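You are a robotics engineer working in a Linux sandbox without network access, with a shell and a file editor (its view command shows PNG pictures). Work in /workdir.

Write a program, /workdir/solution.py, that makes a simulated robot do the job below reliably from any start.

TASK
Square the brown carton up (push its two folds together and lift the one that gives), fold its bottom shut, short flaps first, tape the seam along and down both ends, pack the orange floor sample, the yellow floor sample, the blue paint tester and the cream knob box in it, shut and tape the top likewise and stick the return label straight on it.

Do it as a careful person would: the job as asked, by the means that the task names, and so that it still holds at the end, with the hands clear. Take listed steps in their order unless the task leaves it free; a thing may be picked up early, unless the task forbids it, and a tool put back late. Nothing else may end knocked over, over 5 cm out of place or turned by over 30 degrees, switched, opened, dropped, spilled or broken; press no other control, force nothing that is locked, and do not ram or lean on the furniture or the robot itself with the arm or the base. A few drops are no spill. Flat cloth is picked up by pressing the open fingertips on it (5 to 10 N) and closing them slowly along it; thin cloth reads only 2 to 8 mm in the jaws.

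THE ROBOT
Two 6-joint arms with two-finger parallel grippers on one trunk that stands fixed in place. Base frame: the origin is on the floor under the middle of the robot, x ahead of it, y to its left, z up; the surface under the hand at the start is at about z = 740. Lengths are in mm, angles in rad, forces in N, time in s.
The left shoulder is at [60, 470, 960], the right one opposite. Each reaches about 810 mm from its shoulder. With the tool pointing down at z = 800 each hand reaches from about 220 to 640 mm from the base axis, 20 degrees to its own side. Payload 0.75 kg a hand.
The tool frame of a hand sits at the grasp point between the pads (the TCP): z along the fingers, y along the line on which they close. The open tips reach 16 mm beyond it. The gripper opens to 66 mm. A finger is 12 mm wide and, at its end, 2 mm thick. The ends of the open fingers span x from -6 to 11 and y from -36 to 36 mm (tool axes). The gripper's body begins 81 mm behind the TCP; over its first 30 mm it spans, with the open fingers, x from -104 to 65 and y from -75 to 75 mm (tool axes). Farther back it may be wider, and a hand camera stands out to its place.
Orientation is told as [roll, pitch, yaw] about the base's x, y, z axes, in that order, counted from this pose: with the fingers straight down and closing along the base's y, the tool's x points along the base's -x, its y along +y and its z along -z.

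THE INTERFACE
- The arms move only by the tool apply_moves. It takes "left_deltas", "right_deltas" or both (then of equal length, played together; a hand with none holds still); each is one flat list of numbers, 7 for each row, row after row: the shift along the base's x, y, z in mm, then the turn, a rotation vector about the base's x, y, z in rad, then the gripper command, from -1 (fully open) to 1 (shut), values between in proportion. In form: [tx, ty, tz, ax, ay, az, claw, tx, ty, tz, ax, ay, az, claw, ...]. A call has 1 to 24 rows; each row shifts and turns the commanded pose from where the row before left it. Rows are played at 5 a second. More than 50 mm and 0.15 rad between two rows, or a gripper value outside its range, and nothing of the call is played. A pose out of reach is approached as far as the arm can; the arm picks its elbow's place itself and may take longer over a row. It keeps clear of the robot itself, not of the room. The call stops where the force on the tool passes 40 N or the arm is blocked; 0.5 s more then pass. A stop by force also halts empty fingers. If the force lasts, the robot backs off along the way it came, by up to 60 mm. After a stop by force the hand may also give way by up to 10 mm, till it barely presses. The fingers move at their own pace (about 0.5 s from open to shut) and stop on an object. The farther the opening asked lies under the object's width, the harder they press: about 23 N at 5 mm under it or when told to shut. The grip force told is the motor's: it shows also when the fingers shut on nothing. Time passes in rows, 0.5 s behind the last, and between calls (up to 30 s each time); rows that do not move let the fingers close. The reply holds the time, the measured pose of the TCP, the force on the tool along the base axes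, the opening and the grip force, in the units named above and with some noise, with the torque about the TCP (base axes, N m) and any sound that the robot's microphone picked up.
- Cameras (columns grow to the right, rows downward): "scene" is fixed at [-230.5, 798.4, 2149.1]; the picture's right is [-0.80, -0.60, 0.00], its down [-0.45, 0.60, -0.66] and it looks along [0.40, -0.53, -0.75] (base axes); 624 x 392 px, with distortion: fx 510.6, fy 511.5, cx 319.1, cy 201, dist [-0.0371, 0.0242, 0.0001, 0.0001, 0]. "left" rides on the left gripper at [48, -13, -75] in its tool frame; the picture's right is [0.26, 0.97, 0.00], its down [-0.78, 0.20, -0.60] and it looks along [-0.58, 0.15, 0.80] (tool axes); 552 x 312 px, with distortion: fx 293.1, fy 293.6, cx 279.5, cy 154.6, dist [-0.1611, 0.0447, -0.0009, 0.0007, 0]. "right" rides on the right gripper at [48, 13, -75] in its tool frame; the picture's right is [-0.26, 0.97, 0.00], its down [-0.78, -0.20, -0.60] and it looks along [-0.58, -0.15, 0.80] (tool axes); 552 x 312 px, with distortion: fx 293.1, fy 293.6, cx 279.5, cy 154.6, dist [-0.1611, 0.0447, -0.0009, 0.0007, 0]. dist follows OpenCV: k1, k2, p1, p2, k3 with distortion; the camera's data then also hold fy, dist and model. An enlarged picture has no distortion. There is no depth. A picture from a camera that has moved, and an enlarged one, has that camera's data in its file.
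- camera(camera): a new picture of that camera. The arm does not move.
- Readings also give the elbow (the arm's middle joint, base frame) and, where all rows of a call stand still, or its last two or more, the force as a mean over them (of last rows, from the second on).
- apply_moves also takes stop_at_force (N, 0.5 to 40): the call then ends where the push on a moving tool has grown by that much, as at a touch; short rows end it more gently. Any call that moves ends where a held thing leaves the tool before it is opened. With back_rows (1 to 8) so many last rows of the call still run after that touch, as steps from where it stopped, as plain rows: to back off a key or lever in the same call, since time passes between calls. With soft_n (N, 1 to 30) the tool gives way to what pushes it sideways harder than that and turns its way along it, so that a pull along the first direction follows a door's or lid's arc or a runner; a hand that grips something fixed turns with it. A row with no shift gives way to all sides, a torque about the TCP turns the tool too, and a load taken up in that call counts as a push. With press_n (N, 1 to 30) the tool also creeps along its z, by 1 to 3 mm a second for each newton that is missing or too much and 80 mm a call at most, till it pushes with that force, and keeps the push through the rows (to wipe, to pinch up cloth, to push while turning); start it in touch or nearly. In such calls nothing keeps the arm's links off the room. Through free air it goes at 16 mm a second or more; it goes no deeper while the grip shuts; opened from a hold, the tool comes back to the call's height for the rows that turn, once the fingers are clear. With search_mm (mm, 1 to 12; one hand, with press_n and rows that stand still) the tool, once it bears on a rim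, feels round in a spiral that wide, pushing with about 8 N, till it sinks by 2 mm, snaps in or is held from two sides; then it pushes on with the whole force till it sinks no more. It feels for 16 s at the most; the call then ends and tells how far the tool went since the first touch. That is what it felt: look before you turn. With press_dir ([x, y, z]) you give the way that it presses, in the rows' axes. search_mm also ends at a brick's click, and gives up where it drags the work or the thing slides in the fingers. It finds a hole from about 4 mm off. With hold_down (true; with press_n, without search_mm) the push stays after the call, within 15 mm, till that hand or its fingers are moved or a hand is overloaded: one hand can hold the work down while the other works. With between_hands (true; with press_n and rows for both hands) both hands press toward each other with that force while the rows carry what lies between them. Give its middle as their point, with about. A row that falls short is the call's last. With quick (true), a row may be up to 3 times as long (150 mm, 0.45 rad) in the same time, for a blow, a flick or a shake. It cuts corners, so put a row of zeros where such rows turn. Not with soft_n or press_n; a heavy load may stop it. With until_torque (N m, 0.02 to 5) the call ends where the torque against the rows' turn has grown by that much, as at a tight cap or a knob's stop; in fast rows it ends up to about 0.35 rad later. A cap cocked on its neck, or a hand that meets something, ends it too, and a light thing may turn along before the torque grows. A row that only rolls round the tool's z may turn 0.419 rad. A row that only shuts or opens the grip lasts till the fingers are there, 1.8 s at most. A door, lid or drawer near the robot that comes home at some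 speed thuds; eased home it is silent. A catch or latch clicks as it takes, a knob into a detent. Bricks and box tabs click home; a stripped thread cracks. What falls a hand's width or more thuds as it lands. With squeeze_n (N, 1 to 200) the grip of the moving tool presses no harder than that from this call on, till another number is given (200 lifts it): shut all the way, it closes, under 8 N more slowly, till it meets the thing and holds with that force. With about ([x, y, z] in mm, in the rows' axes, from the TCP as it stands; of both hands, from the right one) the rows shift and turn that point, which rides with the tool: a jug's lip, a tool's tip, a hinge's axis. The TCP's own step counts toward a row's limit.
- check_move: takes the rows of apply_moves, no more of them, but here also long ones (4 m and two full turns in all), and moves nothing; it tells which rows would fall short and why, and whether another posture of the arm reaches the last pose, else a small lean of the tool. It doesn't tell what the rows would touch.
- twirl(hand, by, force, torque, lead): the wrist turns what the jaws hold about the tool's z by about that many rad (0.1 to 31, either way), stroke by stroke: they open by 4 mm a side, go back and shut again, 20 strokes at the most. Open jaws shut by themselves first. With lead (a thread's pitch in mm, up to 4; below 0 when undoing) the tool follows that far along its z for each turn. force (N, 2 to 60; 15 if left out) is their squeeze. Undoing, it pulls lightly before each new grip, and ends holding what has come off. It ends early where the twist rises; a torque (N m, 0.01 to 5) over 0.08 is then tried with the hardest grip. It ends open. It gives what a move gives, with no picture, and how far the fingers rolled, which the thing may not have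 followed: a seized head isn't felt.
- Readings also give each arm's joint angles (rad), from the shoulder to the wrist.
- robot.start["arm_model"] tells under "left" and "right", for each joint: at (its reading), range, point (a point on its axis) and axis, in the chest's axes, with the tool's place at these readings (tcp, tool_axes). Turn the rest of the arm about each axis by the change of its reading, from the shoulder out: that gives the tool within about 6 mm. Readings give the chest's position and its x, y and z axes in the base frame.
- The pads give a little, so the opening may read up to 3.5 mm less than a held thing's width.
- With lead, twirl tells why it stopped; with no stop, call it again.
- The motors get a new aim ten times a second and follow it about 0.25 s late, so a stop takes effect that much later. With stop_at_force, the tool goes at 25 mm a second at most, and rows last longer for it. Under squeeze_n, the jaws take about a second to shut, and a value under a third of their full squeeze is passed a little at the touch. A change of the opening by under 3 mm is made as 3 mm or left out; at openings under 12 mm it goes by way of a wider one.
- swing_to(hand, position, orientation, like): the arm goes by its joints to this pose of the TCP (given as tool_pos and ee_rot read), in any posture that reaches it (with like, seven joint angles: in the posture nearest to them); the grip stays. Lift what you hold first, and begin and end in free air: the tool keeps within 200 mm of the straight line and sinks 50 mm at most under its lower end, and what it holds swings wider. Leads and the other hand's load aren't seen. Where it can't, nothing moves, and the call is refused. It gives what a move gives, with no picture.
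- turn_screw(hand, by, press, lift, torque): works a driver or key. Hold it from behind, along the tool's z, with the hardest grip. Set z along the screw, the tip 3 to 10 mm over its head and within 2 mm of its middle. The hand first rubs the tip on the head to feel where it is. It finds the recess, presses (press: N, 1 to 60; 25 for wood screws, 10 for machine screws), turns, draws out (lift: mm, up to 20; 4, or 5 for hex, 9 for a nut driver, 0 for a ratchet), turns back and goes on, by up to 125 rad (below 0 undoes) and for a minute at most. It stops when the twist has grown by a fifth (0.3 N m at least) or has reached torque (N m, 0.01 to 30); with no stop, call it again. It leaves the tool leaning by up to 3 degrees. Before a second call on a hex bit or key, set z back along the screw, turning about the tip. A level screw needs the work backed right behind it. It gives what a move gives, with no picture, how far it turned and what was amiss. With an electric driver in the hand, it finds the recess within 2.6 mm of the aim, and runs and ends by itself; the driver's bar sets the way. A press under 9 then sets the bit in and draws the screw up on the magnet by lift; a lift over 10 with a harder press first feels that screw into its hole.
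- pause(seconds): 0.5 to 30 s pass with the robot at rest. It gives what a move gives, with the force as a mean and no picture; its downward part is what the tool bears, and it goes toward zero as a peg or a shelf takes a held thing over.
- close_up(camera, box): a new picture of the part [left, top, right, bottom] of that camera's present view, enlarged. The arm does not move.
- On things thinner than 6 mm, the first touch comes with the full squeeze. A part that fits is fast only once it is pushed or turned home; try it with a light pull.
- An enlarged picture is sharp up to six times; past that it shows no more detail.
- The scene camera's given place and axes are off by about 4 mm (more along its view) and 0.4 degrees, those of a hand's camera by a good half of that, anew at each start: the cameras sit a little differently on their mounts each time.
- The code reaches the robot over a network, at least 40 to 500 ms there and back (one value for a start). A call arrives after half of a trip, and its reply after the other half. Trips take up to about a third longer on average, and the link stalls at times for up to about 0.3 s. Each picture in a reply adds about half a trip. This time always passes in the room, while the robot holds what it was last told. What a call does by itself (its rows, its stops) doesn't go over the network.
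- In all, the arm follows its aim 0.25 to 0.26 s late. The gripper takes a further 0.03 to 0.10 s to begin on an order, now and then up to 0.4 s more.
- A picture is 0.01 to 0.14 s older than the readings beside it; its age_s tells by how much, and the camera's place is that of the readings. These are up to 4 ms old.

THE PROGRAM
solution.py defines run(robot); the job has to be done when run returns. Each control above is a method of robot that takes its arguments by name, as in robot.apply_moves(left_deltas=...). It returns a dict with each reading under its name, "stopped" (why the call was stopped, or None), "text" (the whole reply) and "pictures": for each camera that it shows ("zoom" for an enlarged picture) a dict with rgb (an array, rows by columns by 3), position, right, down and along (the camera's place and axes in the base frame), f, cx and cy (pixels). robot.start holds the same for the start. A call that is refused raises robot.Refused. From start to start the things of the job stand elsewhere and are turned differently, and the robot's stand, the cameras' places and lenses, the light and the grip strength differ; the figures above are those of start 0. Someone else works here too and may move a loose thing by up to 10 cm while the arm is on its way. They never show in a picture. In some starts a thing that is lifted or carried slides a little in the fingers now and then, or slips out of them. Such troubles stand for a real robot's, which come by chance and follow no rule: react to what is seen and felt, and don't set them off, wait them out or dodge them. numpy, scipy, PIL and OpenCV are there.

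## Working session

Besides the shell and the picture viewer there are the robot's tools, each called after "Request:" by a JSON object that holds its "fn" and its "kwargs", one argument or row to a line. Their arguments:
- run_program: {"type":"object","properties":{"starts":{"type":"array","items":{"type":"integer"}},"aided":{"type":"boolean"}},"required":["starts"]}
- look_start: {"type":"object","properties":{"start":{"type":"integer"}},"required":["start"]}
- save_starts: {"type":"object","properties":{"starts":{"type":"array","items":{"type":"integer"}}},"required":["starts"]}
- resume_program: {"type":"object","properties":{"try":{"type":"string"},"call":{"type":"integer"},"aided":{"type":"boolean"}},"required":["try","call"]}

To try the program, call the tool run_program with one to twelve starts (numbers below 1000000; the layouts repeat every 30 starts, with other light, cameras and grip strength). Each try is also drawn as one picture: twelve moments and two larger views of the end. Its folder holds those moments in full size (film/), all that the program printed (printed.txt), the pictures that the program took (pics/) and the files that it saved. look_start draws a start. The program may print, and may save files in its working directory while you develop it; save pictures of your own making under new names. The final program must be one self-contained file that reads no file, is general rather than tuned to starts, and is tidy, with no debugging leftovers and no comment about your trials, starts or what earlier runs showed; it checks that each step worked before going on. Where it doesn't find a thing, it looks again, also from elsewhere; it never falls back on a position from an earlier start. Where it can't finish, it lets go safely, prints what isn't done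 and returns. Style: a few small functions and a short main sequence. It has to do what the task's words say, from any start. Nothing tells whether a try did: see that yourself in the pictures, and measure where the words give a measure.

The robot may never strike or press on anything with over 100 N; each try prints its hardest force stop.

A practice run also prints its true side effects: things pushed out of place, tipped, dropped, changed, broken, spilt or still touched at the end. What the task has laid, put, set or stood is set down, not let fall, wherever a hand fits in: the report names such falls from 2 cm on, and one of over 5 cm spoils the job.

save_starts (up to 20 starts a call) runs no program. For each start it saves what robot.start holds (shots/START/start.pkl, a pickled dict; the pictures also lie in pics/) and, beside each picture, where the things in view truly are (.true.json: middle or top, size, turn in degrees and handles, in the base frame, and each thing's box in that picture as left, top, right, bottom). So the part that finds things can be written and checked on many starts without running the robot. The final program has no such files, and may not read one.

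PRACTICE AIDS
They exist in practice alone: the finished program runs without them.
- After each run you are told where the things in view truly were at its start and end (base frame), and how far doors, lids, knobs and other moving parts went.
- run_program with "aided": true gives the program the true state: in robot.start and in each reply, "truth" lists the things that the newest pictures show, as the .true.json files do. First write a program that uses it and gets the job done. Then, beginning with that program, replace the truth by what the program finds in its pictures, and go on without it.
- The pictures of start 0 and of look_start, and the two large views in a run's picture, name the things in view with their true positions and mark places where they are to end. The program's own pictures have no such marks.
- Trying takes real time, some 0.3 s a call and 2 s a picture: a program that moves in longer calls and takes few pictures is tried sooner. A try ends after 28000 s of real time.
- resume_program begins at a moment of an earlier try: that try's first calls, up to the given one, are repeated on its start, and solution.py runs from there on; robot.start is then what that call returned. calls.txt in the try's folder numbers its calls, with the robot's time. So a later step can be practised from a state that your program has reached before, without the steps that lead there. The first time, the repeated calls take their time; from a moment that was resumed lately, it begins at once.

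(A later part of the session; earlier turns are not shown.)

View /workdir/tmp/a.png

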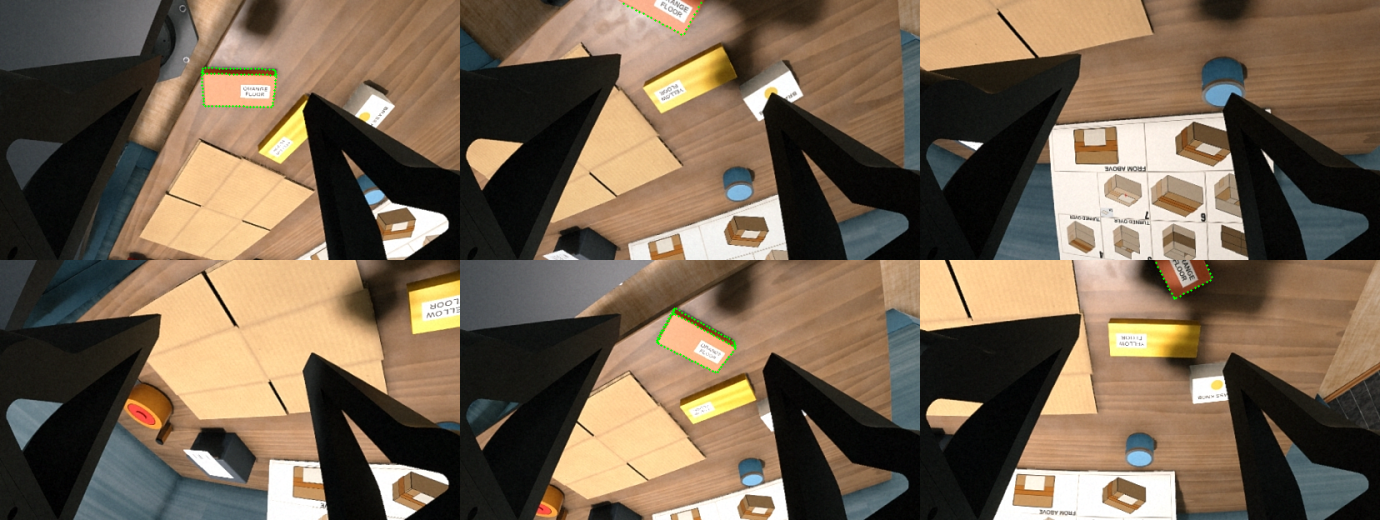

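```bash
cd /workdir; ls; wc -l src/*.py; cat build.py harness.py
```

```text
__pycache__
build.py
core.py
dev.py
fake.py
fake2.py
geo.py
harness.py
lib.py
pics
prog.py
runs
shots
sight.py
solution.py
src
start0
steps.py
tmp
  131 src/1_poses.py
  150 src/2_solids.py
  216 src/3_sight.py
  221 src/4_arms.py
  166 src/5_survey.py
  251 src/6_carton.py
  172 src/7_goods.py
  130 src/8_tape.py
  125 src/9_main.py
 1562 total
"""build.py [final]: src/*.py -> prog.py, and solution.py (with the practice harness unless final)"""
import glob,sys
text=''.join(open(f).read() for f in sorted(glob.glob('/workdir/src/*.py')))
open('/workdir/prog.py','w').write(text)
if 'final' in sys.argv: open('/workdir/solution.py','w').write(text)
elif len(sys.argv)>1: open('/workdir/solution.py','w').write(text+'\n\n'+open('/workdir/harness.py').read()+'\n'+open(sys.argv[1]).read())
# ================================================================ practice harness (not part of the final program)
import pickle, os, glob, sys, time, traceback
np.set_printoptions(precision=0, suppress=True, linewidth=200)
NAMES = {'label': 'return label', 'tape gun': 'red tape gun', 'orange sample': 'orange floor sample', 'yellow sample': 'yellow floor sample',
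         'knob box': 'cream knob box', 'paint tester': 'blue paint tester'}
LOG = open('log.txt', 'w', buffering=1)
SPY = CELL = None
def log(*a): print('%d/%.0f' % (SPY.calls, SPY.t), *a, file=LOG)


class Spy:
    def __init__(s, robot):
        s.robot, s.start, s.T, s.calls, s.t = robot, robot.start, {}, 0, robot.start.get('time_s', 0)
        s.Refused = robot.Refused; s.note(robot.start)

    def note(s, r):
        s.now = {t['name']: t for t in r.get('truth', [])}; s.T.update(s.now); s.t = r.get('time_s', s.t); return r

    def __getattr__(s, name):
        def call(**k):
            s.calls += 1; r = s.note(getattr(s.robot, name)(**k))
            if r.get('stopped'): log('!!', r['stopped'][:150], where())
            for line in r.get('text', '').split('\n'):
                if 'heard' in line and 'rip' not in line or 'out of reach' in line: log('  ~', line[:150], where())
            return r
        return call


def where():
    return [f'{f.name}:{f.lineno}' for f in traceback.extract_stack() if f.filename == __file__ and f.lineno < FIRST_LINE and f.name not in ('move', 'go', 'until', 'run')][-2:]
FIRST_LINE = open(__file__).read().split('# =========')[0].count('\n')


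def state():
    c = SPY.T.get('brown carton', {})
    return '%s %s/%s ' % (np.array(c.get('centre', [])), c.get('yaw'), c.get('tilt')) + ' '.join(
        '%s:%.0f' % (''.join(w[0] for w in n[13:].split()), t['now']) for n, t in sorted(SPY.T.items()) if 'now' in t and abs(t['now']) > 0.9 and 'back wall' not in n and 'right wall' not in n)


def true_values(th):
    t = SPY.T.get(NAMES[th.name])
    if not t: return np.zeros(3)
    P = on_table(*t['centre'][:2], t['yaw'] + 90 * (th.name == 'label')) @ (shift(38, 10) if 'gun' in th.name else np.eye(4))
    return np.r_[P[:2, 3], yaw_of(P)]


def miss(th):
    e = th.values[:3] - true_values(th); e[2] = (e[2] + 90) % 180 - 90 if th.turning else 0
    return e


def hands():
    return ' '.join('%s err%s w%.0f' % (a.hand[0], (a.pose() - a.goal)[:3, 3], a.width()) for a in CELL.arms)


def traced(name, tell):
    f = globals()[name]
    def g(*a, **k):
        try: r = f(*a, **k)
        except Trouble as e: log(name, 'TROUBLE', e); raise
        log(name, *tell(r, *a)); return r
    g.__name__ = name; globals()[name] = g


def shot(tag, *cams):
    """extra pictures, kept with their calibrated poses"""
    c = CELL.carton; box = corners(np.array([c.pose() @ upright(0, 0, 330, 440, 0, 300)]))
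    views = [CELL.scene_view(box) if cam == 'scene' else CELL.hand_view(getattr(CELL, cam)) for cam in cams]
    for cam, v in zip(cams, views): cv2.imwrite('%03d_%s_%s.jpg' % (SPY.calls, tag, cam), v.rgb[:, :, ::-1])
    return views


def keep(name, views, **more):
    pickle.dump(([{k: v for k, v in view.__dict__.items() if k not in ('slopes', 'arm')} for view in views], dict(SPY.T), more), open(name + '.pkl', 'wb'))


_locate = locate
def locate(views, thing, *a, **k):
    before = thing.values.copy(); fit = _locate(views, thing, *a, **k); locate.fit = fit
    if isinstance(thing, (Carton, HeldGun)) and SPY and SPY.t > 150:
        keep('%03d_%s' % (SPY.calls, type(thing).__name__), views, a=a[:3], before=before, values=thing.values, base=thing.base, fit=fit,
             pitch=getattr(thing, 'pitch', 0), sealed=getattr(thing, 'sealed', 0), others=CELL.solids([thing]))
    return fit


traced('watch_carton', lambda r, cell, *a: ('fit %.2f' % locate.fit, cell.carton.values, '|', state()))
traced('hover', lambda r, cell, arm, th, *a: (th.name, 'fit %.2f' % locate.fit, th.values, 'miss', miss(th)))
traced('pick_up', lambda r, cell, arm, th, *a: (th.name, hands()))
traced('set_down', lambda r, cell, arm, v: (v,))
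traced('search', lambda r, cell, th, *a: (th.name, th.values, 'miss', miss(th)))
traced('survey', lambda r, cell: (cell.errors[:2].round(1).tolist(), cell.carton.values[:3], *[miss(th) for th in cell.things[1:]]))
traced('measure_gun', lambda r, cell: ('fit %.2f' % r, cell.right.grasp[:3, 3], np.degrees(step_between(lean(0, 0, 180), cell.right.grasp)[3:])))
traced('let_go', lambda r, cell: ())
traced('draw_near', lambda r, cell, arm, th: (th.name, th.values))
for _name in 'raise_flap lift_wall stand_up fold_short_flaps fold_long_flaps run_tape lay_down stow stick_label put_gun_back slide'.split():
    traced(_name, lambda r, cell, *a, n=_name: (shot(n, 'scene') and '', r if r is not None else '', hands(), '|', state()))


def checkpoint(number):
    CELL.take(SPY.pause(seconds=0.5))
    plain = lambda o, *no: {k: v for k, v in o.__dict__.items() if k not in no}
    pickle.dump(dict(cell=plain(CELL, 'robot', 'reply', 'arms', 'left', 'right', 'carton', 'things', 'scene', 'label', 'gun', 'goods'), scene=plain(CELL.scene),
                     arms=[plain(a, 'reading', 'outline', 'load') for a in CELL.arms], calls=SPY.calls, number=number, T=SPY.T,
                     things=[(plain(t, 'boxes'), t in CELL.things) for t in (CELL.carton, CELL.label, CELL.gun, *CELL.goods)]), open('ckpt_%d.pkl' % number, 'wb'))
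    log('== checkpoint', number, 'after', STEPS[number - 1][0])


def restore(path):
    d = pickle.load(open(path, 'rb')); cell = Cell.__new__(Cell); cell.__dict__.update(d['cell']); cell.robot, cell.reply = SPY, SPY.start
    cell.scene = View.__new__(View); cell.scene.__dict__.update(d['scene']); cell.arms = cell.left, cell.right = [Arm.__new__(Arm) for _ in HANDS]
    for a, v in zip(cell.arms, d['arms']):
        a.__dict__.update(v); a.reading, a.load = SPY.start, None; a.outline = Outline(a.solids(a.joints(), OPEN), 20)
    things = cell.carton, cell.label, cell.gun, *cell.goods = [Carton(), *make_things()]
    for t, (v, _) in zip(things, d['things']): t.values, t.base = v['values'], v['base']
    cell.carton.pitch, cell.carton.sealed = d['things'][0][0]['pitch'], d['things'][0][0]['sealed']
    cell.things = [t for t, (_, on) in zip(things, d['things']) if on]; SPY.calls, SPY.T = d['calls'], d['T']
    return cell, d['number']


def begin(robot):
    """resumes from the checkpoint whose time matches"""
    global SPY, CELL
    SPY = Spy(robot)
    CELL, first = restore(RESUME) if SPY.t > 1 else (Cell(SPY), 0)
    return CELL, first


RESUME, LAST = None, 99
def run(robot):
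    cell, first = begin(robot)
    for number in range(first, min(len(STEPS), LAST)):
        try:
            STEPS[number][1](cell); checkpoint(number + 1)
        except Exception as e:
            log('STOP in', STEPS[number][0], repr(e), '' if isinstance(e, Trouble) else traceback.format_exc()); print('STOP in', STEPS[number][0], e)
            shot('stop', 'scene'); let_go(cell); return
    print('done')
```

```bash
cd /workdir; cat src/1_poses.py src/2_solids.py
```

```text
"""Erects a flat carton, tapes its bottom, packs four things in it, tapes its top and labels it.

Lengths are in mm, angles in degrees, forces in N; a pose is a 4 x 4 matrix.
"""
from itertools import islice

import cv2
import numpy as np
from scipy.spatial.transform import Rotation

LEFT, RIGHT = HANDS = "left", "right"
SIDE = {LEFT: 1, RIGHT: -1}
TABLE = 740.0
OPEN = 66.0


class Trouble(Exception):
    """Something did not work."""


# ---------------------------------------------------------------- poses

def shift(x=0.0, y=0.0, z=0.0):
    pose = np.eye(4)
    pose[:3, 3] = x, y, z
    return pose


def turn(axis, degrees):
    i, j = {"x": (1, 2), "y": (2, 0), "z": (0, 1)}[axis]
    c, s = np.cos(np.radians(degrees)), np.sin(np.radians(degrees))
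    pose = np.eye(4)
    pose[i, i], pose[i, j], pose[j, i], pose[j, j] = c, -s, s, c
    return pose


def sincos(degrees):
    return np.sin(np.radians(degrees)), np.cos(np.radians(degrees))


def pose_of(position, rotation):
    pose = shift(*position)
    pose[:3, :3] = rotation
    return pose


def on_table(x, y, yaw):
    return shift(x, y, TABLE) @ turn("z", yaw)


def yaw_of(pose):
    return np.degrees(np.arctan2(pose[1, 0], pose[0, 0]))


def inverse(pose):
    return pose_of(-pose[:3, :3].T @ pose[:3, 3], pose[:3, :3].T)


def apply(pose, points):
    return np.asarray(points, float) @ pose[:3, :3].T + pose[:3, 3]


def step_between(a, b):
    """Shift and rotation vector (rad), in the base's axes, that lead from pose a to pose b."""
    return np.r_[b[:3, 3] - a[:3, 3], Rotation.from_matrix(b[:3, :3] @ a[:3, :3].T).as_rotvec()]


def stepped(pose, step):
    return pose_of(pose[:3, 3] + step[:3], Rotation.from_rotvec(step[3:]).as_matrix() @ pose[:3, :3])


def nudge(values):
    """The pose of a small shift (mm) and turn (degrees)."""
    return pose_of(values[:3], Rotation.from_rotvec(values[3:], degrees=True).as_matrix())


def lean(azimuth, tilt, roll=0.0):
    """Fingers tilted from straight down toward an azimuth; with no roll they are side by side."""
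    return turn("z", azimuth) @ turn("y", 180 - tilt) @ turn("z", roll)


def tip_at(point, attitude, side=0.0):
    """Tool pose that puts the fingertips' middle, or the spot `side` mm along their line, on a point."""
    return shift(*point) @ attitude @ shift(-2, -side, -16)


# ---------------------------------------------------------------- kinematics

UPPER_ARM, FOREARM, WRIST, CRANK = 305.85, 300.0, 199.8, 11.22
JOINT_LOW = np.array([-168, -98, 8, -168, -99, -167])
JOINT_HIGH = np.array([168, 64, 172, 168, 120, 167])
FRICTION_LAG = np.array([0.17, 0.55, 0.4, 0.2, 0.22, 0.2])
STIFFNESS = np.array([78, 250, 240, 30, 85, 20]) * 1000


def shoulder(hand):
    return np.array([60, 470 * SIDE[hand], 960.0])


def links(hand, q):
    """Poses of the upper arm, the forearm and the tool at these joint angles."""
    upper = shift(*shoulder(hand)) @ turn("z", q[0]) @ turn("y", q[1] + CRANK)
    fore = upper @ shift(z=UPPER_ARM) @ turn("y", q[2] - CRANK) @ turn("z", q[3])
    return upper, fore, fore @ shift(z=FOREARM) @ turn("y", q[4]) @ turn("z", q[5]) @ shift(z=WRIST)


def posture(hand, pose, near=None):
    """Joint angles for a tool pose, with the wrist bent forward or as in a posture nearby."""
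    w = apply(pose, [0, 0, -WRIST]) - shoulder(hand)
    d = min(np.linalg.norm(w), UPPER_ARM + FOREARM - 1e-6)
    bend = 180 - np.degrees(np.arccos((UPPER_ARM**2 + FOREARM**2 - d * d) / (2 * UPPER_ARM * FOREARM)))
    rise = np.arccos((UPPER_ARM**2 + d * d - FOREARM**2) / (2 * UPPER_ARM * d))
    q0, q1 = np.degrees([np.arctan2(w[1], w[0]), np.arctan2(np.hypot(w[0], w[1]), w[2]) - rise])
    m = (turn("z", q0) @ turn("y", q1 + bend)).T @ pose
    wrist = np.arctan2(m[1, 2], m[0, 2]), np.arccos(np.clip(m[2, 2], -1, 1)), np.arctan2(m[2, 1], -m[2, 0])
    q = np.array([q0, q1 - CRANK, bend + CRANK, *np.degrees(wrist)])
    flipped = np.r_[q[:3], q[3] % 360 - 180, -q[4], q[5] % 360 - 180]
    return q if near is None or np.abs(q - near).sum() <= np.abs(flipped - near).sum() else flipped


def deflection(hand, q, force, point):
    """Degrees by which the joints' aims must lead for a point of the tool to exert a force."""
    if not np.any(force):
        return np.zeros(6)
    spots = np.array([apply(links(hand, q + np.degrees(1e-4) * way)[2], point) for way in np.eye(7, 6)])
    return np.degrees((spots[:6] - spots[6]) @ force / 1e-4 / STIFFNESS)


def joint_room(q):
    """Degrees to the nearest joint limit; a nearly straight elbow or wrist counts as one."""
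    return min((q - JOINT_LOW).min(), (JOINT_HIGH - q).min(), q[2] - CRANK - 12, q[4] - 4)


# ---------------------------------------------------------------- solids: boxes, each a pose scaled to the unit cube

def block(low, high):
    low, high = np.array(low, float), np.array(high, float)
    return shift(*(low + high) / 2) @ np.diag([*np.abs(high - low) / 2, 1])


def upright(x, y, length, width, low, high):
    return block([x - length / 2, y - width / 2, low], [x + length / 2, y + width / 2, high])


def halves(solids):
    return np.linalg.norm(solids[:, :3, :3], axis=1)


def corners(solids):
    signs = np.array([[x, y, z, 1] for x in (-1, 1) for y in (-1, 1) for z in (-1, 1)])
    return (signs @ solids.transpose(0, 2, 1))[..., :3].reshape(-1, 3)


def gaps(points, solids):
    """The distance of each point from each solid; below zero inside."""
    half = halves(solids)[:, None]
    outside = np.abs((points - solids[:, None, :3, 3]) @ (solids[:, :3, :3] / half)) - half
    return np.linalg.norm(np.maximum(outside, 0), axis=2) + np.minimum(outside.max(2), 0)


def hidden(points, eye, solids, margin):
    """Which points the solids, grown by a margin, hide from an eye."""
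    inverses = np.linalg.inv(solids)
    half = 1 + margin / halves(solids)[:, None]
    start = (inverses[:, :3, :3] @ eye + inverses[:, :3, 3])[:, None]
    ray = (points - eye) @ inverses[:, :3, :3].transpose(0, 2, 1) + 1e-9
    one, other = (-half - start) / ray, (half - start) / ray
    enter, leave = np.minimum(one, other).max(2), np.maximum(one, other).min(2)
    return ((enter < leave) & (enter > 0) & (enter < 1 - 1.5 / np.linalg.norm(points - eye, axis=1))).any(0)


class Outline:
    """Samples along the edges of solids, but for flush joints; of a round solid, along its upper rim."""

    def __init__(self, solids, spacing, rounds=()):
        owners, places = [], []
        for number, half in enumerate(halves(solids)):
            if number in rounds:
                count = int(np.pi * half[0] / spacing) * 2
                pairs = [[[*sincos(360 * k / count + ahead), 1] for ahead in (0, 2)] for k in range(count)]
            else:
                pairs = [[np.roll([along + ahead / half[axis], a, b], axis) for ahead in (0, 1)]
                         for axis in np.flatnonzero(half > 5) for a in (-1, 1) for b in (-1, 1)
                         for along in np.linspace(-1, 1, 2 * max(2, int(2 * half[axis] / spacing)) + 1)[1::2]]
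            owners += [number] * len(pairs)
            places += pairs
        self.owners, self.places = np.array(owners), np.array(places).transpose(1, 0, 2)
        keep = (gaps(self.on(solids)[0], solids) < 0.4).sum(0) == 1
        self.owners, self.places = self.owners[keep], self.places[:, keep]

    def on(self, solids):
        """The samples, and for each a point a little further along its edge."""
        return np.einsum("nij,knj->kni", solids[self.owners, :3, :3], self.places) + solids[self.owners, :3, 3]


def samples(solids, spacing):
    return Outline(solids, spacing).on(solids)[0]


def apart(solids, others):
    return gaps(samples(solids, 12), others).min()


def hand_solids(hand, opening):
    """The gripper in its tool frame: twelve slices of the fingers, then rail, body and cameras."""
    solids = []
    for front, back in ((16, 8), (8, -4), (-4, -20), (-20, -38), (-38, -55), (-55, -81)):
        flare = min((16 - (front + back) / 2) / 71, 1)
        solids += [block([-4 - 18 * flare, side * opening / 2, front],
                         [8 + 19 * flare, side * (opening / 2 + 2 + 26 * flare), back]) for side in (1, -1)]
    return np.array(solids + [upright(-5, 0, 60, 150, -105, -81), upright(0, 0, 70, 70, -215, -105),
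                              upright(-85, 0, 46, 44, -140, -83), upright(-50, 0, 40, 44, -140, -115),
                              upright(50, -13 * SIDE[hand], 30, 28, -92, -62)])


def arm_solids(hand, q, gripper):
    upper, fore, tool = links(hand, q)
    return np.array([*tool @ gripper, fore @ upright(0, 0, 56, 56, 0, FOREARM),
                     upper @ upright(0, 0, 70, 70, 0, UPPER_ARM)])


FURNITURE = np.array([block([250, -900, 700], [950, 600, TABLE]), block([-200, -700, 500], [175, 700, 822])])
BENCH = block([260, -560, TABLE], [790, 400, TABLE + 75])


# ---------------------------------------------------------------- the things

class Thing:
    """Boxes that follow from a few values: x, y and yaw on a base, then the angles of any joints."""

    def __init__(self, name, boxes=(), rounds=(), colour=None, turning=90, weight=0.8, values=(0, 0, 0)):
        self.name, self.boxes, self.rounds, self.colour, self.turning = name, np.array(boxes), rounds, colour, turning
        self.weight, self.values, self.base = weight, np.array(values, float), shift(z=TABLE)

    def shape(self, joints):
        return self.boxes

    def pose(self, values=None):
        x, y, yaw = (self.values if values is None else values)[:3]
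        return self.base @ shift(x, y) @ turn("z", yaw)

    def solids(self, values=None):
        return self.pose(values) @ self.shape((self.values if values is None else values)[3:])


class Carton(Thing):
    """The carton: x runs across the seam, y along it. Lying, its open end faces -x; standing, upward.

    Its joints are the angle between its walls, then the near, right, far and left flap of that end.
    """

    def __init__(self):
        super().__init__("carton", values=(0, 0, 0, 2, 0, 0, 0, 0))
        self.pitch, self.sealed = 0, False

    def shape(self, joints):
        wall, *flaps = joints
        sin, cos = sincos(wall)
        solids, corner = [], turn("y", self.pitch) @ turn("z", -90) @ shift(-110 - 80 * cos, 0, -80 * sin)
        for k, flap in enumerate(flaps):
            length, hinge, bend = (160, 47, 180 - wall) if k % 2 else (220, 50.5, wall)
            solids += [corner @ block([0, -hinge, -3], [length, hinge, 0])]
            solids += [corner @ shift(y=end * hinge) @ turn("x", end * angle)
                       @ block([3, 0, -3], [length - 3, end * 80, 0]) for end, angle in ((-1, flap), (1, 90 * self.sealed))]
            corner = corner @ shift(length) @ turn("y", -bend)
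        return shift(z=self.height(wall)) @ np.array(solids)

    def height(self, wall=90):
        """Of its middle above the table."""
        return (53.5 if self.sealed else 130.5) if self.pitch else 3 + 80 * sincos(wall)[0]


def make_things():
    """The label on its feeder, the tape gun (hub, roll, roller, handle) and the goods, as they are packed."""
    return [Thing("label", [upright(0, 0, 114, 76, 74.4, 75), upright(30, 0, 110, 117, 0, 72.5)], (), "white", 60),
            Thing("tape gun", [upright(0, 0, 74.5, 74.5, 50, 55), upright(0, 0, 107, 107, 5, 54),
                               upright(103, -59.5, 23, 23, 3, 55), upright(-124, -27, 130, 18, 10, 46)], (0, 1, 2), "red", weight=3),
            Thing("orange sample", [upright(0, 0, 100, 50, 0, 20)], (), "orange"),
            Thing("yellow sample", [upright(0, 0, 120, 48, 0, 20)], (), "yellow"),
            Thing("knob box", [upright(0, 0, 70, 45, 0, 38)], (), "white"),
            Thing("paint tester", [upright(0, 0, 54, 54, 0, 41)], (0,), "blue", 0)]
```

```bash
cd /workdir; cat src/3_sight.py src/4_arms.py
```

```text
# ---------------------------------------------------------------- pictures

def grid(*axes):
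    return np.stack(np.meshgrid(*axes, indexing="ij"), -1).reshape(-1, len(axes))


def span(reach, step):
    return np.arange(-(reach // step), reach // step + 1) * step


def normals_of(pixels):
    tangent = pixels[1] - pixels[0]
    return tangent[..., ::-1] * [1, -1] / (np.linalg.norm(tangent, axis=-1, keepdims=True) + 1e-9)


def contrast(slopes, normals):
    """How clearly an edge with these normals shows in the colour slopes."""
    across = ((slopes[..., :3] * normals[..., :1] + slopes[..., 3:] * normals[..., 1:])**2).sum(-1)
    return np.maximum(np.sqrt(across) - 1.5 * np.sqrt(np.abs((slopes**2).sum(-1) - across)), 0)


class View:
    """A picture with its camera, and the parts of the robot that stand in its way."""

    def __init__(self, picture):
        axes = np.column_stack([picture["right"], picture["down"], picture["along"]])
        self.pose = self.told = pose_of(picture["position"], Rotation.from_matrix(axes).as_matrix())
        self.rgb, self.blockers = np.array(picture["rgb"]), np.zeros((0, 4, 4))
        self.focus = np.array([picture["f"], picture.get("fy", picture["f"])])
        self.centre = np.array([picture["cx"], picture["cy"]])
        self.bend = picture.get("dist", np.zeros(5))
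        self.size = np.array(self.rgb.shape[1::-1])
        tone = cv2.GaussianBlur(np.log(self.rgb.astype(np.float32) + 25), (0, 0), 0.7)
        self.slopes = np.dstack([cv2.Sobel(tone, -1, 1, 0), cv2.Sobel(tone, -1, 0, 1)]) / 8

    def project(self, points, pose=None):
        local = apply(inverse(self.pose if pose is None else pose), points)
        depth = np.maximum(local[..., 2], 1)
        x, y = np.clip(local[..., 0] / depth, -3, 3), np.clip(local[..., 1] / depth, -3, 3)
        k1, k2, p1, p2, k3 = self.bend
        r = x * x + y * y
        return self.centre + self.focus * np.stack([x * k + 2 * p1 * x * y + p2 * (r + 2 * x * x),
                                                    y * k + 2 * p2 * x * y + p1 * (r + 2 * y * y)], -1)

    def scale(self, point):
        """Pixels to the millimetre."""
        return self.focus[0] / np.linalg.norm(point - self.pose[:3, 3])

    def frames(self, pixels):
        return ((pixels > 3) & (pixels < self.size - 4)).all(-1)

    def shows(self, points, solids=()):
        seen = self.frames(self.project(points))
        for obstacles, margin in ((self.pose @ self.blockers, 2.0), (solids, -0.2)):
            if len(obstacles) and seen.any():
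                seen[seen] = ~hidden(points[seen], self.pose[:3, 3], obstacles, margin)
        return seen

    def at(self, image, pixels):
        columns, rows = np.moveaxis(np.clip(np.rint(pixels), 0, self.size - 1).astype(int), -1, 0)
        return image[rows, columns]

    def edges(self, slack):
        """For eight directions, how surely an edge runs within some pixels: from 0 to 1."""
        strength = [contrast(self.slopes, np.float32(sincos(90 - 22.5 * k))) for k in range(8)]
        wide = cv2.dilate(np.dstack(strength), np.ones((2 * int(slack) + 1,) * 2, np.uint8))
        wide = cv2.GaussianBlur(wide, (0, 0), 0.5 + slack / 3)
        return wide / (wide + 0.04)

    def support(self, edges, pixels):
        """How much better than chance rows of projected samples lie on edges."""
        normals = normals_of(pixels)
        bins = np.rint(np.arctan2(normals[..., 1], normals[..., 0]) * 8 / np.pi).astype(int) % 8
        columns, rows = np.moveaxis(np.clip(np.rint(pixels[0]), 0, self.size - 1).astype(int), -1, 0)
        return ((edges[rows, columns, bins] - 0.2) * self.frames(pixels[0])).sum(-1)

    def match(self, points, solids, reach):
        """The samples in sight, their normals, the nearest clear edge point along each, and its weight."""
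        seen = self.shows(points[0], solids)
        pixels = self.project(points[:, seen])
        normals, steps = normals_of(pixels), span(reach + 1, 0.5)
        if not seen.any():
            return seen, normals, pixels[0], np.zeros(0)
        line = pixels[0][:, None] + steps[:, None] * normals[:, None]
        lines = np.float32([line + k * normals[:, None, ::-1] * [1, -1] for k in (-1.5, 0, 1.5)])
        profile = sum(contrast(cv2.remap(self.slopes, one, None, cv2.INTER_LINEAR), normals[:, None]) for one in lines) / 3
        before, here, after = profile[:, :-2], profile[:, 1:-1], profile[:, 2:]
        clear = here / (here + 0.06) * (here >= before) * (here > after) * (here > 0.012)
        best = np.arange(len(line)), (clear * np.exp(-(steps[1:-1] / reach)**2)).argmax(1)
        peak = (after - before) / (2 * (2 * here - before - after) + 1e-6)
        offset = steps[1:-1][best[1]] + 0.5 * np.clip(peak[best], -1, 1)
        return seen, normals, pixels[0] + offset[:, None] * normals, clear[best]

    def tints(self, points):
        """Redness, yellowness and brightness at points, each against the table's; NaN where it is black."""
        image = cv2.GaussianBlur(self.rgb.astype(np.float32), (0, 0), 0.8) + 8
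        pixels = self.project(grid(range(300, 760, 10), range(-600, 400, 10), [TABLE]))
        wood = self.at(image, pixels[self.frames(pixels)])
        wood = wood[(wood[:, 0] > 1.25 * wood[:, 2]) & (wood[:, 0] > 58)]
        pixels = self.project(points)
        logs = np.log(self.at(image, pixels) / (np.median(wood, 0) if len(wood) > 30 else [172, 129, 90]))
        logs[~self.frames(pixels) | (logs.max(-1) < -1)] = np.nan
        red, green, blue = np.moveaxis(logs, -1, 0)
        return red - green, green - blue, green


COLOURS = {"white": lambda red, yellow, light: (abs(red + 0.28) < 0.14) & (yellow < -0.13) & (light > 0.15),
           "red": lambda red, yellow, light: (red > 0.45) & (yellow < 0.12),
           "blue": lambda red, yellow, light: red < -0.43,
           "yellow": lambda red, yellow, light: (yellow > 0.18) & (red < 0.03),
           "orange": lambda red, yellow, light: (red + 0.3 * np.maximum(light, 0) > 0.13) & (yellow > -0.1)}


def coloured(views, colour, points, solids=()):
    """For each point, the share of the views in which it has a colour."""
    votes, voters = 0.0, 0.3
    for view in views:
        tints = view.tints(points)
        seen = np.isfinite(tints[0])
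        if len(solids):
            seen &= ~hidden(points, view.pose[:3, 3], solids, 4.0)
        votes, voters = votes + (seen & COLOURS[colour](*tints)), voters + seen
    return votes / voters


# ---------------------------------------------------------------- fitting things to pictures

def solve(views, matches, outline, model, values, prior, spread, tolerance):
    """One robust Gauss-Newton step; the model gives the cameras' poses and the solids for its values."""
    def misfit(trial):
        poses, solids = model(trial)
        points = outline.on(solids)[0]
        return np.concatenate([((view.project(points[seen], pose) - targets) * normals).sum(1)
                               for view, pose, (seen, normals, targets, _) in zip(views, poses, matches)])

    errors, ways = misfit(values), np.diag(spread)[spread > 0]
    slopes = np.array([(misfit(values + 1e-3 * way) - errors) / 1e-3 for way in ways])
    weighted = slopes * np.concatenate([match[3] for match in matches]) / (1 + (errors / tolerance)**2)
    pull = (values - prior)[spread > 0] / spread[spread > 0]
    return values - np.linalg.solve(weighted @ slopes.T + np.eye(len(ways)), weighted @ errors + pull) @ ways


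def refine(views, outline, model, values, prior, spread, reaches, others=()):
    """Draws a model onto the nearest edges; gives its values and the share of its outline that lies on one."""
    for reach in reaches:
        poses, solids = model(values)
        for view, pose in zip(views, poses):
            view.pose = pose
        matches = [view.match(outline.on(solids), np.array([*solids, *others]), reach) for view in views]
        values = solve(views, matches, outline, model, values, prior, np.array(spread, float), reach / 3)
    weights = np.concatenate([match[3] for match in matches])
    return values, (weights > 0).sum() / (len(weights) + 5)


def sweep(views, thing, outline, reach, yaws, step, others):
    """The values, on a grid of places and yaws, at which a thing's outline fits the views best."""
    moves = grid(span(reach, step), span(reach, step), [0])
    edges = [view.edges(0.6 * step * view.scale(thing.pose()[:3, 3])) for view in views]
    best = -np.inf, thing.values
    for yaw in yaws:
        values = np.r_[thing.values[:2], thing.values[2] + yaw, thing.values[3:]]
        solids, scores = thing.solids(values), 0
        points = outline.on(solids)
        for view, edge in zip(views, edges):
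            seen = points[:, None, view.shows(points[0], np.array([*solids, *others]))]
            scores += view.support(edge, view.project(seen + (moves @ thing.base[:3, :3].T)[:, None]))
        values[:2] += moves[scores.argmax(), :2]
        best = max(best, (scores.max(), values), key=lambda entry: entry[0])
    return best[1]


def swing(views, thing, outline, joints, others):
    """Sets each joint, within its (low, high) range, to the angle that fits the views best."""
    edges = [view.edges(2 * view.scale(thing.pose()[:3, 3])) for view in views]

    def score(values):
        solids = thing.solids(values)
        points = outline.on(solids)
        return sum(view.support(edge, view.project(points[:, view.shows(points[0], np.array([*solids, *others]))]))
                   for view, edge in zip(views, edges))

    for k, (low, high) in joints.items():
        thing.values = max((np.r_[thing.values[:k], angle, thing.values[k + 1:]]
                            for angle in np.arange(low, high + 1, 3)), key=score)


def locate(views, thing, reach, turning, joints=None, others=(), step=5):
    """Fits a thing to the views, starting from its present values, and tells how well it fits (0 to 1)."""
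    joints = joints or {}
    size = np.linalg.norm(corners(thing.solids()) - thing.pose()[:3, 3], axis=1).max()
    for _ in range(2 if joints else 1):
        outline = Outline(thing.solids(), size / 9, thing.rounds)
        thing.values = sweep(views, thing, outline, reach, span(turning, np.degrees(step / size) * 1.4), step, others)
        if joints:
            swing(views, thing, outline, joints, others)
    spread = [10, 10, 10 if turning else 0] + [10 * (k in joints) for k in range(3, len(thing.values))]
    poses, outline = [view.pose for view in views], Outline(thing.solids(), size / 25, thing.rounds)
    thing.values, fit = refine(views, outline, lambda values: (poses, thing.solids(values)), thing.values,
                               thing.values, spread, (step + 1, 4, 3, 2, 1.5), others)
    return fit


def align(view, solids):
    """Turns and shifts a camera of unsure pose until it sees solids where they are."""
    outline, edges, start = Outline(solids, 8), view.edges(1), view.pose
    points = outline.on(solids)[:, ::2]
    points, moves = points[:, view.shows(points[0], solids)], grid(span(36, 2), span(36, 2))
    scores = {roll: view.support(edges, view.project(points, start @ turn("z", roll))[:, None] + moves[:, None])
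              for roll in span(6, 2)}
    roll = max(scores, key=lambda angle: scores[angle].max())
    right, down = np.degrees(moves[scores[roll].argmax()] / view.focus)
    return refine([view], outline, lambda values: ([start @ nudge(values)], solids), np.array([0, 0, 0, down, -right, roll]),
                  np.zeros(6), [12, 12, 12, 4, 4, 4], (8, 6, 5, 4, 3, 2, 1.5))[1]


# ---------------------------------------------------------------- the arms

TIP = np.array([2, 0, 16.0])


class Arm:
    """One soft arm: what it reads, how far its joints read amiss, where it is meant to be, what it holds."""

    def __init__(self, hand, start):
        self.hand, self.side, self.reading = hand, SIDE[hand], start
        self.offset = np.zeros(6)
        self.mount = inverse(self.told()) @ View(start["pictures"][hand]).pose
        self.opening, self.contact = OPEN, TIP
        self.load, self.grasp = None, np.eye(4)
        self.outline = Outline(self.solids(self.joints()), 20)
        self.resume()

    def told(self):
        rotation = Rotation.from_euler("xyz", self.reading[self.hand + "_ee_rot"]).as_matrix()
        return pose_of(self.reading[self.hand + "_tool_pos"], rotation) @ turn("y", 180)

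    def joints(self):
        q = np.degrees(self.reading[self.hand + "_joint angles"])[[0, 1, 3, 4, 5, 6]]
        return q * [-self.side, 1, 1, -self.side, 1, -self.side] + self.offset

    def correction(self, q, offset):
        """What turns a pose as read at these joint readings into the true one."""
        return links(self.hand, q + offset)[2] @ inverse(links(self.hand, q)[2])

    def pose(self):
        return self.correction(self.joints() - self.offset, self.offset) @ self.told()

    def set_offset(self, offset):
        q = posture(self.hand, self.goal)
        self.goal, self.offset = links(self.hand, q - self.offset + offset)[2], offset

    def width(self):
        return self.reading[self.hand + "_gripper_width"]

    def held(self):
        """The solids of its load, in the tool's frame."""
        return inverse(self.grasp) @ self.load.boxes if self.load else np.zeros((0, 4, 4))

    def solids(self, q, opening=None):
        return arm_solids(self.hand, q, hand_solids(self.hand, self.opening if opening is None else opening))

    def resume(self):
        """Takes the present pose for the goal, as the robot does after a stop."""
        self.goal, self.command = self.pose(), self.told()
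        self.lead, self.force = np.zeros(6), np.zeros(3)

    def rows(self, poses, forces):
        """Rows for a path, each joint led by its friction lag and by its give under the loads."""
        q, rows = posture(self.hand, self.goal, self.joints()), []
        for pose, force in zip(poses, forces):
            before, q = q, posture(self.hand, pose, q)
            self.lead = np.clip(self.lead + 4 * (q - before), -FRICTION_LAG, FRICTION_LAG)
            give = deflection(self.hand, q, force, self.contact)
            if self.load:
                give += deflection(self.hand, q, [0, 0, self.load.weight], self.held()[:, :3, 3].mean(0))
            command = links(self.hand, np.clip(q - self.offset + self.lead + give, JOINT_LOW, JOINT_HIGH))[2]
            rows += [*step_between(self.command, command), 1 - 2 * self.opening / OPEN]
            self.command, self.goal, self.force = command, pose, force
        return [float(value) for value in rows]

    def clearance(self, postures, obstacles, opening=None):
        """At each posture, the least gap between the obstacles and the arm with what it holds."""
        gripper = hand_solids(self.hand, opening or max(self.opening, self.width()))
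        load = samples(self.held(), 20) if self.load and not opening else np.zeros((0, 3))
        result = []
        for q in postures:
            points = np.r_[self.outline.on(arm_solids(self.hand, q, gripper))[0], apply(links(self.hand, q)[2], load)]
            rough = gaps(points[::8], obstacles).min(1)
            result.append(gaps(points, obstacles[rough < rough.min() + 60]).min())
        return np.array(result)


def rest_pose(arm):
    return tip_at([300, 400 * arm.side, 1060], lean(0, 20))


class Cell:
    """The robot and what is known of the things before it."""

    def __init__(self, robot):
        self.robot, self.reply = robot, robot.start
        self.arms = self.left, self.right = [Arm(hand, robot.start) for hand in HANDS]
        self.carton, self.things, self.unexplored = Carton(), [], [BENCH]
        self.wall = min(-610, corners(self.right.solids(self.right.joints()))[:, 1].min() - 40)
        self.scene, self.errors = View(robot.start["pictures"]["scene"]), np.zeros((5, 6))

    def solids(self, but=()):
        """Of the things that lie on the bench."""
        but = [*but, self.left.load, self.right.load]
        return np.array([solid for thing in self.things if thing not in but for solid in thing.solids()]).reshape(-1, 4, 4)

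    def fixtures(self, but=()):
        return np.array([FURNITURE[1], block([-200, self.wall - 100, 500], [950, self.wall, 1800]),
                         *self.unexplored, *self.solids(but)])

    def obstacles(self, arm, but=()):
        other = self.right if arm is self.left else self.left
        return np.array([FURNITURE[0], *self.fixtures(but), *other.solids(other.joints()), *other.pose() @ other.held()])

    def take(self, reply):
        self.reply = self.left.reading = self.right.reading = reply

    def move(self, paths, step=30.0, free=True, wait=0, push=None, **options):
        """Takes each arm through its poses. `free` says that they end touching nothing firm; `push` gives for
        an arm the force that it exerts at each pose, or at all of them. Tells whether a sought touch came."""
        forces = {arm: np.broadcast_to((push or {}).get(arm, arm.force), (len(paths[arm]), 3)) for arm in paths}
        poses, pushes = {arm: [arm.goal] for arm in paths}, {arm: [arm.force] for arm in paths}
        for i, targets in enumerate(zip(*paths.values())):
            steps = {arm: step_between(poses[arm][-1], target) for arm, target in zip(paths, targets)}
            count = 1 + int(max(max(np.linalg.norm(s[:3]) / step, np.linalg.norm(s[3:]) / 0.11,
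                                    np.linalg.norm(forces[arm][i] - pushes[arm][-1]) / 2.5) for arm, s in steps.items()))
            for arm in paths:
                poses[arm] += [stepped(poses[arm][-1], steps[arm] * (k + 1) / count) for k in range(count)]
                pushes[arm] += list(np.linspace(pushes[arm][-1], forces[arm][i], count + 1)[1:])
        for arm in paths:
            poses[arm], pushes[arm] = (rows[arm][1:] + rows[arm][-1:] * wait for rows in (poses, pushes))
        for k in range(0, len(poses[arm]), 24):
            deltas = {arm.hand + "_deltas": arm.rows(poses[arm][k:k + 24], pushes[arm][k:k + 24]) for arm in paths}
            self.take(self.robot.apply_moves(**deltas, **options))
            if self.reply["stopped"] or "out of reach" in self.reply["text"]:
                for arm in paths:
                    arm.resume()
                if "stop_at_force" in options:
                    return True
                raise Trouble(f"a move was stopped ({self.reply['stopped'] or 'out of reach'})")
        for arm in paths if free else ():
            arm.command = stepped(arm.command, step_between(arm.goal, arm.pose()))
        return False

    def go(self, arm, *poses, push=None, **options):
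        return self.move({arm: list(poses)}, push=None if push is None else {arm: push}, **options)

    def settle(self, poses, step=30.0):
        """Takes arms to poses in free air and corrects until the readings agree."""
        for _ in range(3):
            self.move({arm: [pose] for arm, pose in poses.items()}, step=step)
            if max(np.linalg.norm((arm.pose() - pose)[:3, 3]) for arm, pose in poses.items()) < 1.5:
                break

    def grip(self, openings, **options):
        for arm, opening in openings.items():
            arm.opening = opening
        self.move({arm: [arm.goal] for arm in openings}, wait=3, free=False, **options)

    def room(self, arm, poses, but=(), opening=None):
        """The least of the gaps (mm) and of the joints' rooms (half degrees) at these poses."""
        postures = [posture(arm.hand, pose) for pose in poses]
        joints = 2 * min(map(joint_room, postures))
        return joints if joints < 0 else min(joints, arm.clearance(postures, self.fixtures(but), opening).min())

    def routes(self, arm, pose, but=()):
        """Ways by the joints to a pose, the most direct first, each with the mm by which it comes too near anything."""
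        obstacles, ends = self.obstacles(arm, but), (arm.goal, pose)
        rooms = arm.clearance([posture(arm.hand, end) for end in ends], obstacles)
        for via in ([], [rest_pose(arm)]):
            for lifts in (0, 0), (0, 80), (80, 0), (80, 80), (0, 180), (180, 0), (180, 180), (280, 280):
                first, last = (shift(z=0.7 * lift) @ end @ shift(z=-0.3 * lift) for lift, end in zip(lifts, ends))
                stops = ([posture(arm.hand, stop, arm.joints()) for stop in (arm.goal, first)]
                         + [posture(arm.hand, stop) for stop in (*via, last, pose)])
                way = [q for a, b in zip(stops, stops[1:])
                       for q in np.linspace(a, b, int(np.ceil(np.abs(b - a) / [3, 3, 4, 6, 5, 6]).max()) + 1)[1:]]
                path = np.array([*(links(arm.hand, q)[2] for q in way), pose])
                need = np.min([np.minimum(room - 3 + 0.15 * np.linalg.norm((path - end)[:, :3, 3], axis=1), 25)
                               for room, end in zip(rooms, ends)], 0)
                if all(np.abs(q - np.clip(q, JOINT_LOW, JOINT_HIGH)).max() < 8 and q[2] > CRANK + 1 for q in stops):
                    yield path, np.max(need[:-1] - arm.clearance(way, obstacles), initial=0)

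    def travel(self, arm, pose, but=(), step=36.0):
        best, lack = None, 12
        for path, short in self.routes(arm, pose, but):
            if short < lack:
                best, lack = path, short
            if lack == 0:
                break
        if best is None:
            raise Trouble(f"the {arm.hand} hand has no free way")
        self.go(arm, *best, step=step)

    def view(self, picture, arm=None):
        """A picture of the scene camera, or of the one on an arm, with its true pose."""
        blockers = np.concatenate([one.solids(one.joints(), one.width())[:12 if one is arm else None] for one in self.arms])
        view = View(picture)
        view.arm, view.joints = arm, arm and arm.joints() - arm.offset
        view.pose = self.camera_pose(view, self.errors)
        view.blockers = inverse(view.pose) @ blockers
        return view

    def camera_pose(self, view, errors):
        """`errors` holds in five rows each arm's joint offsets, each hand camera's error and the scene camera's."""
        if view.arm is None:
            return self.scene.pose @ nudge(errors[4]) @ inverse(self.scene.pose) @ view.told
        k = self.arms.index(view.arm)
        return view.arm.correction(view.joints, errors[k]) @ view.told @ nudge(errors[2 + k])

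    def hand_view(self, arm):
        return self.view(self.robot.camera(camera=arm.hand)["pictures"][arm.hand], arm)

    def scene_view(self, points):
        """An enlarged picture of the part of the scene that holds these points."""
        pixels = np.clip(self.scene.project(points), 0, self.scene.size - 1)
        box = [*np.maximum(pixels.min(0) - 12, 0), *np.minimum(pixels.max(0) + 12, self.scene.size)]
        return self.view(self.robot.close_up(camera="scene", box=[int(edge) for edge in box])["pictures"]["zoom"])

    def viewpoints(self, arm, target, distance, steepness=0.55):
        """Free poses, the easiest first, from which the hand's camera sees a point past the fingers."""
        sight = arm.mount[:3, :3] @ [0, -0.15, 0.99]
        attitudes = [lean(*angles) for angles in grid(range(-180, 180, 30), (0, 25, 50, 75), range(-135, 181, 45))]
        poses = [shift(*target) @ attitude @ shift(*-arm.mount[:3, 3] - distance * sight)
                 for attitude in attitudes if (attitude[:3, :3] @ sight)[2] < -steepness]
        easy, obstacles = posture(arm.hand, rest_pose(arm)), self.obstacles(arm)
        options = [(posture(arm.hand, pose), pose) for pose in poses if 200 < pose[0, 3] < 620]
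        for q, pose in sorted(options, key=lambda option: np.abs((option[0] - easy) * [2, 1, 1, 1, 1, 0.5]).sum()):
            if joint_room(q) > 10 and arm.clearance([q], obstacles) > 45:
                yield pose
```

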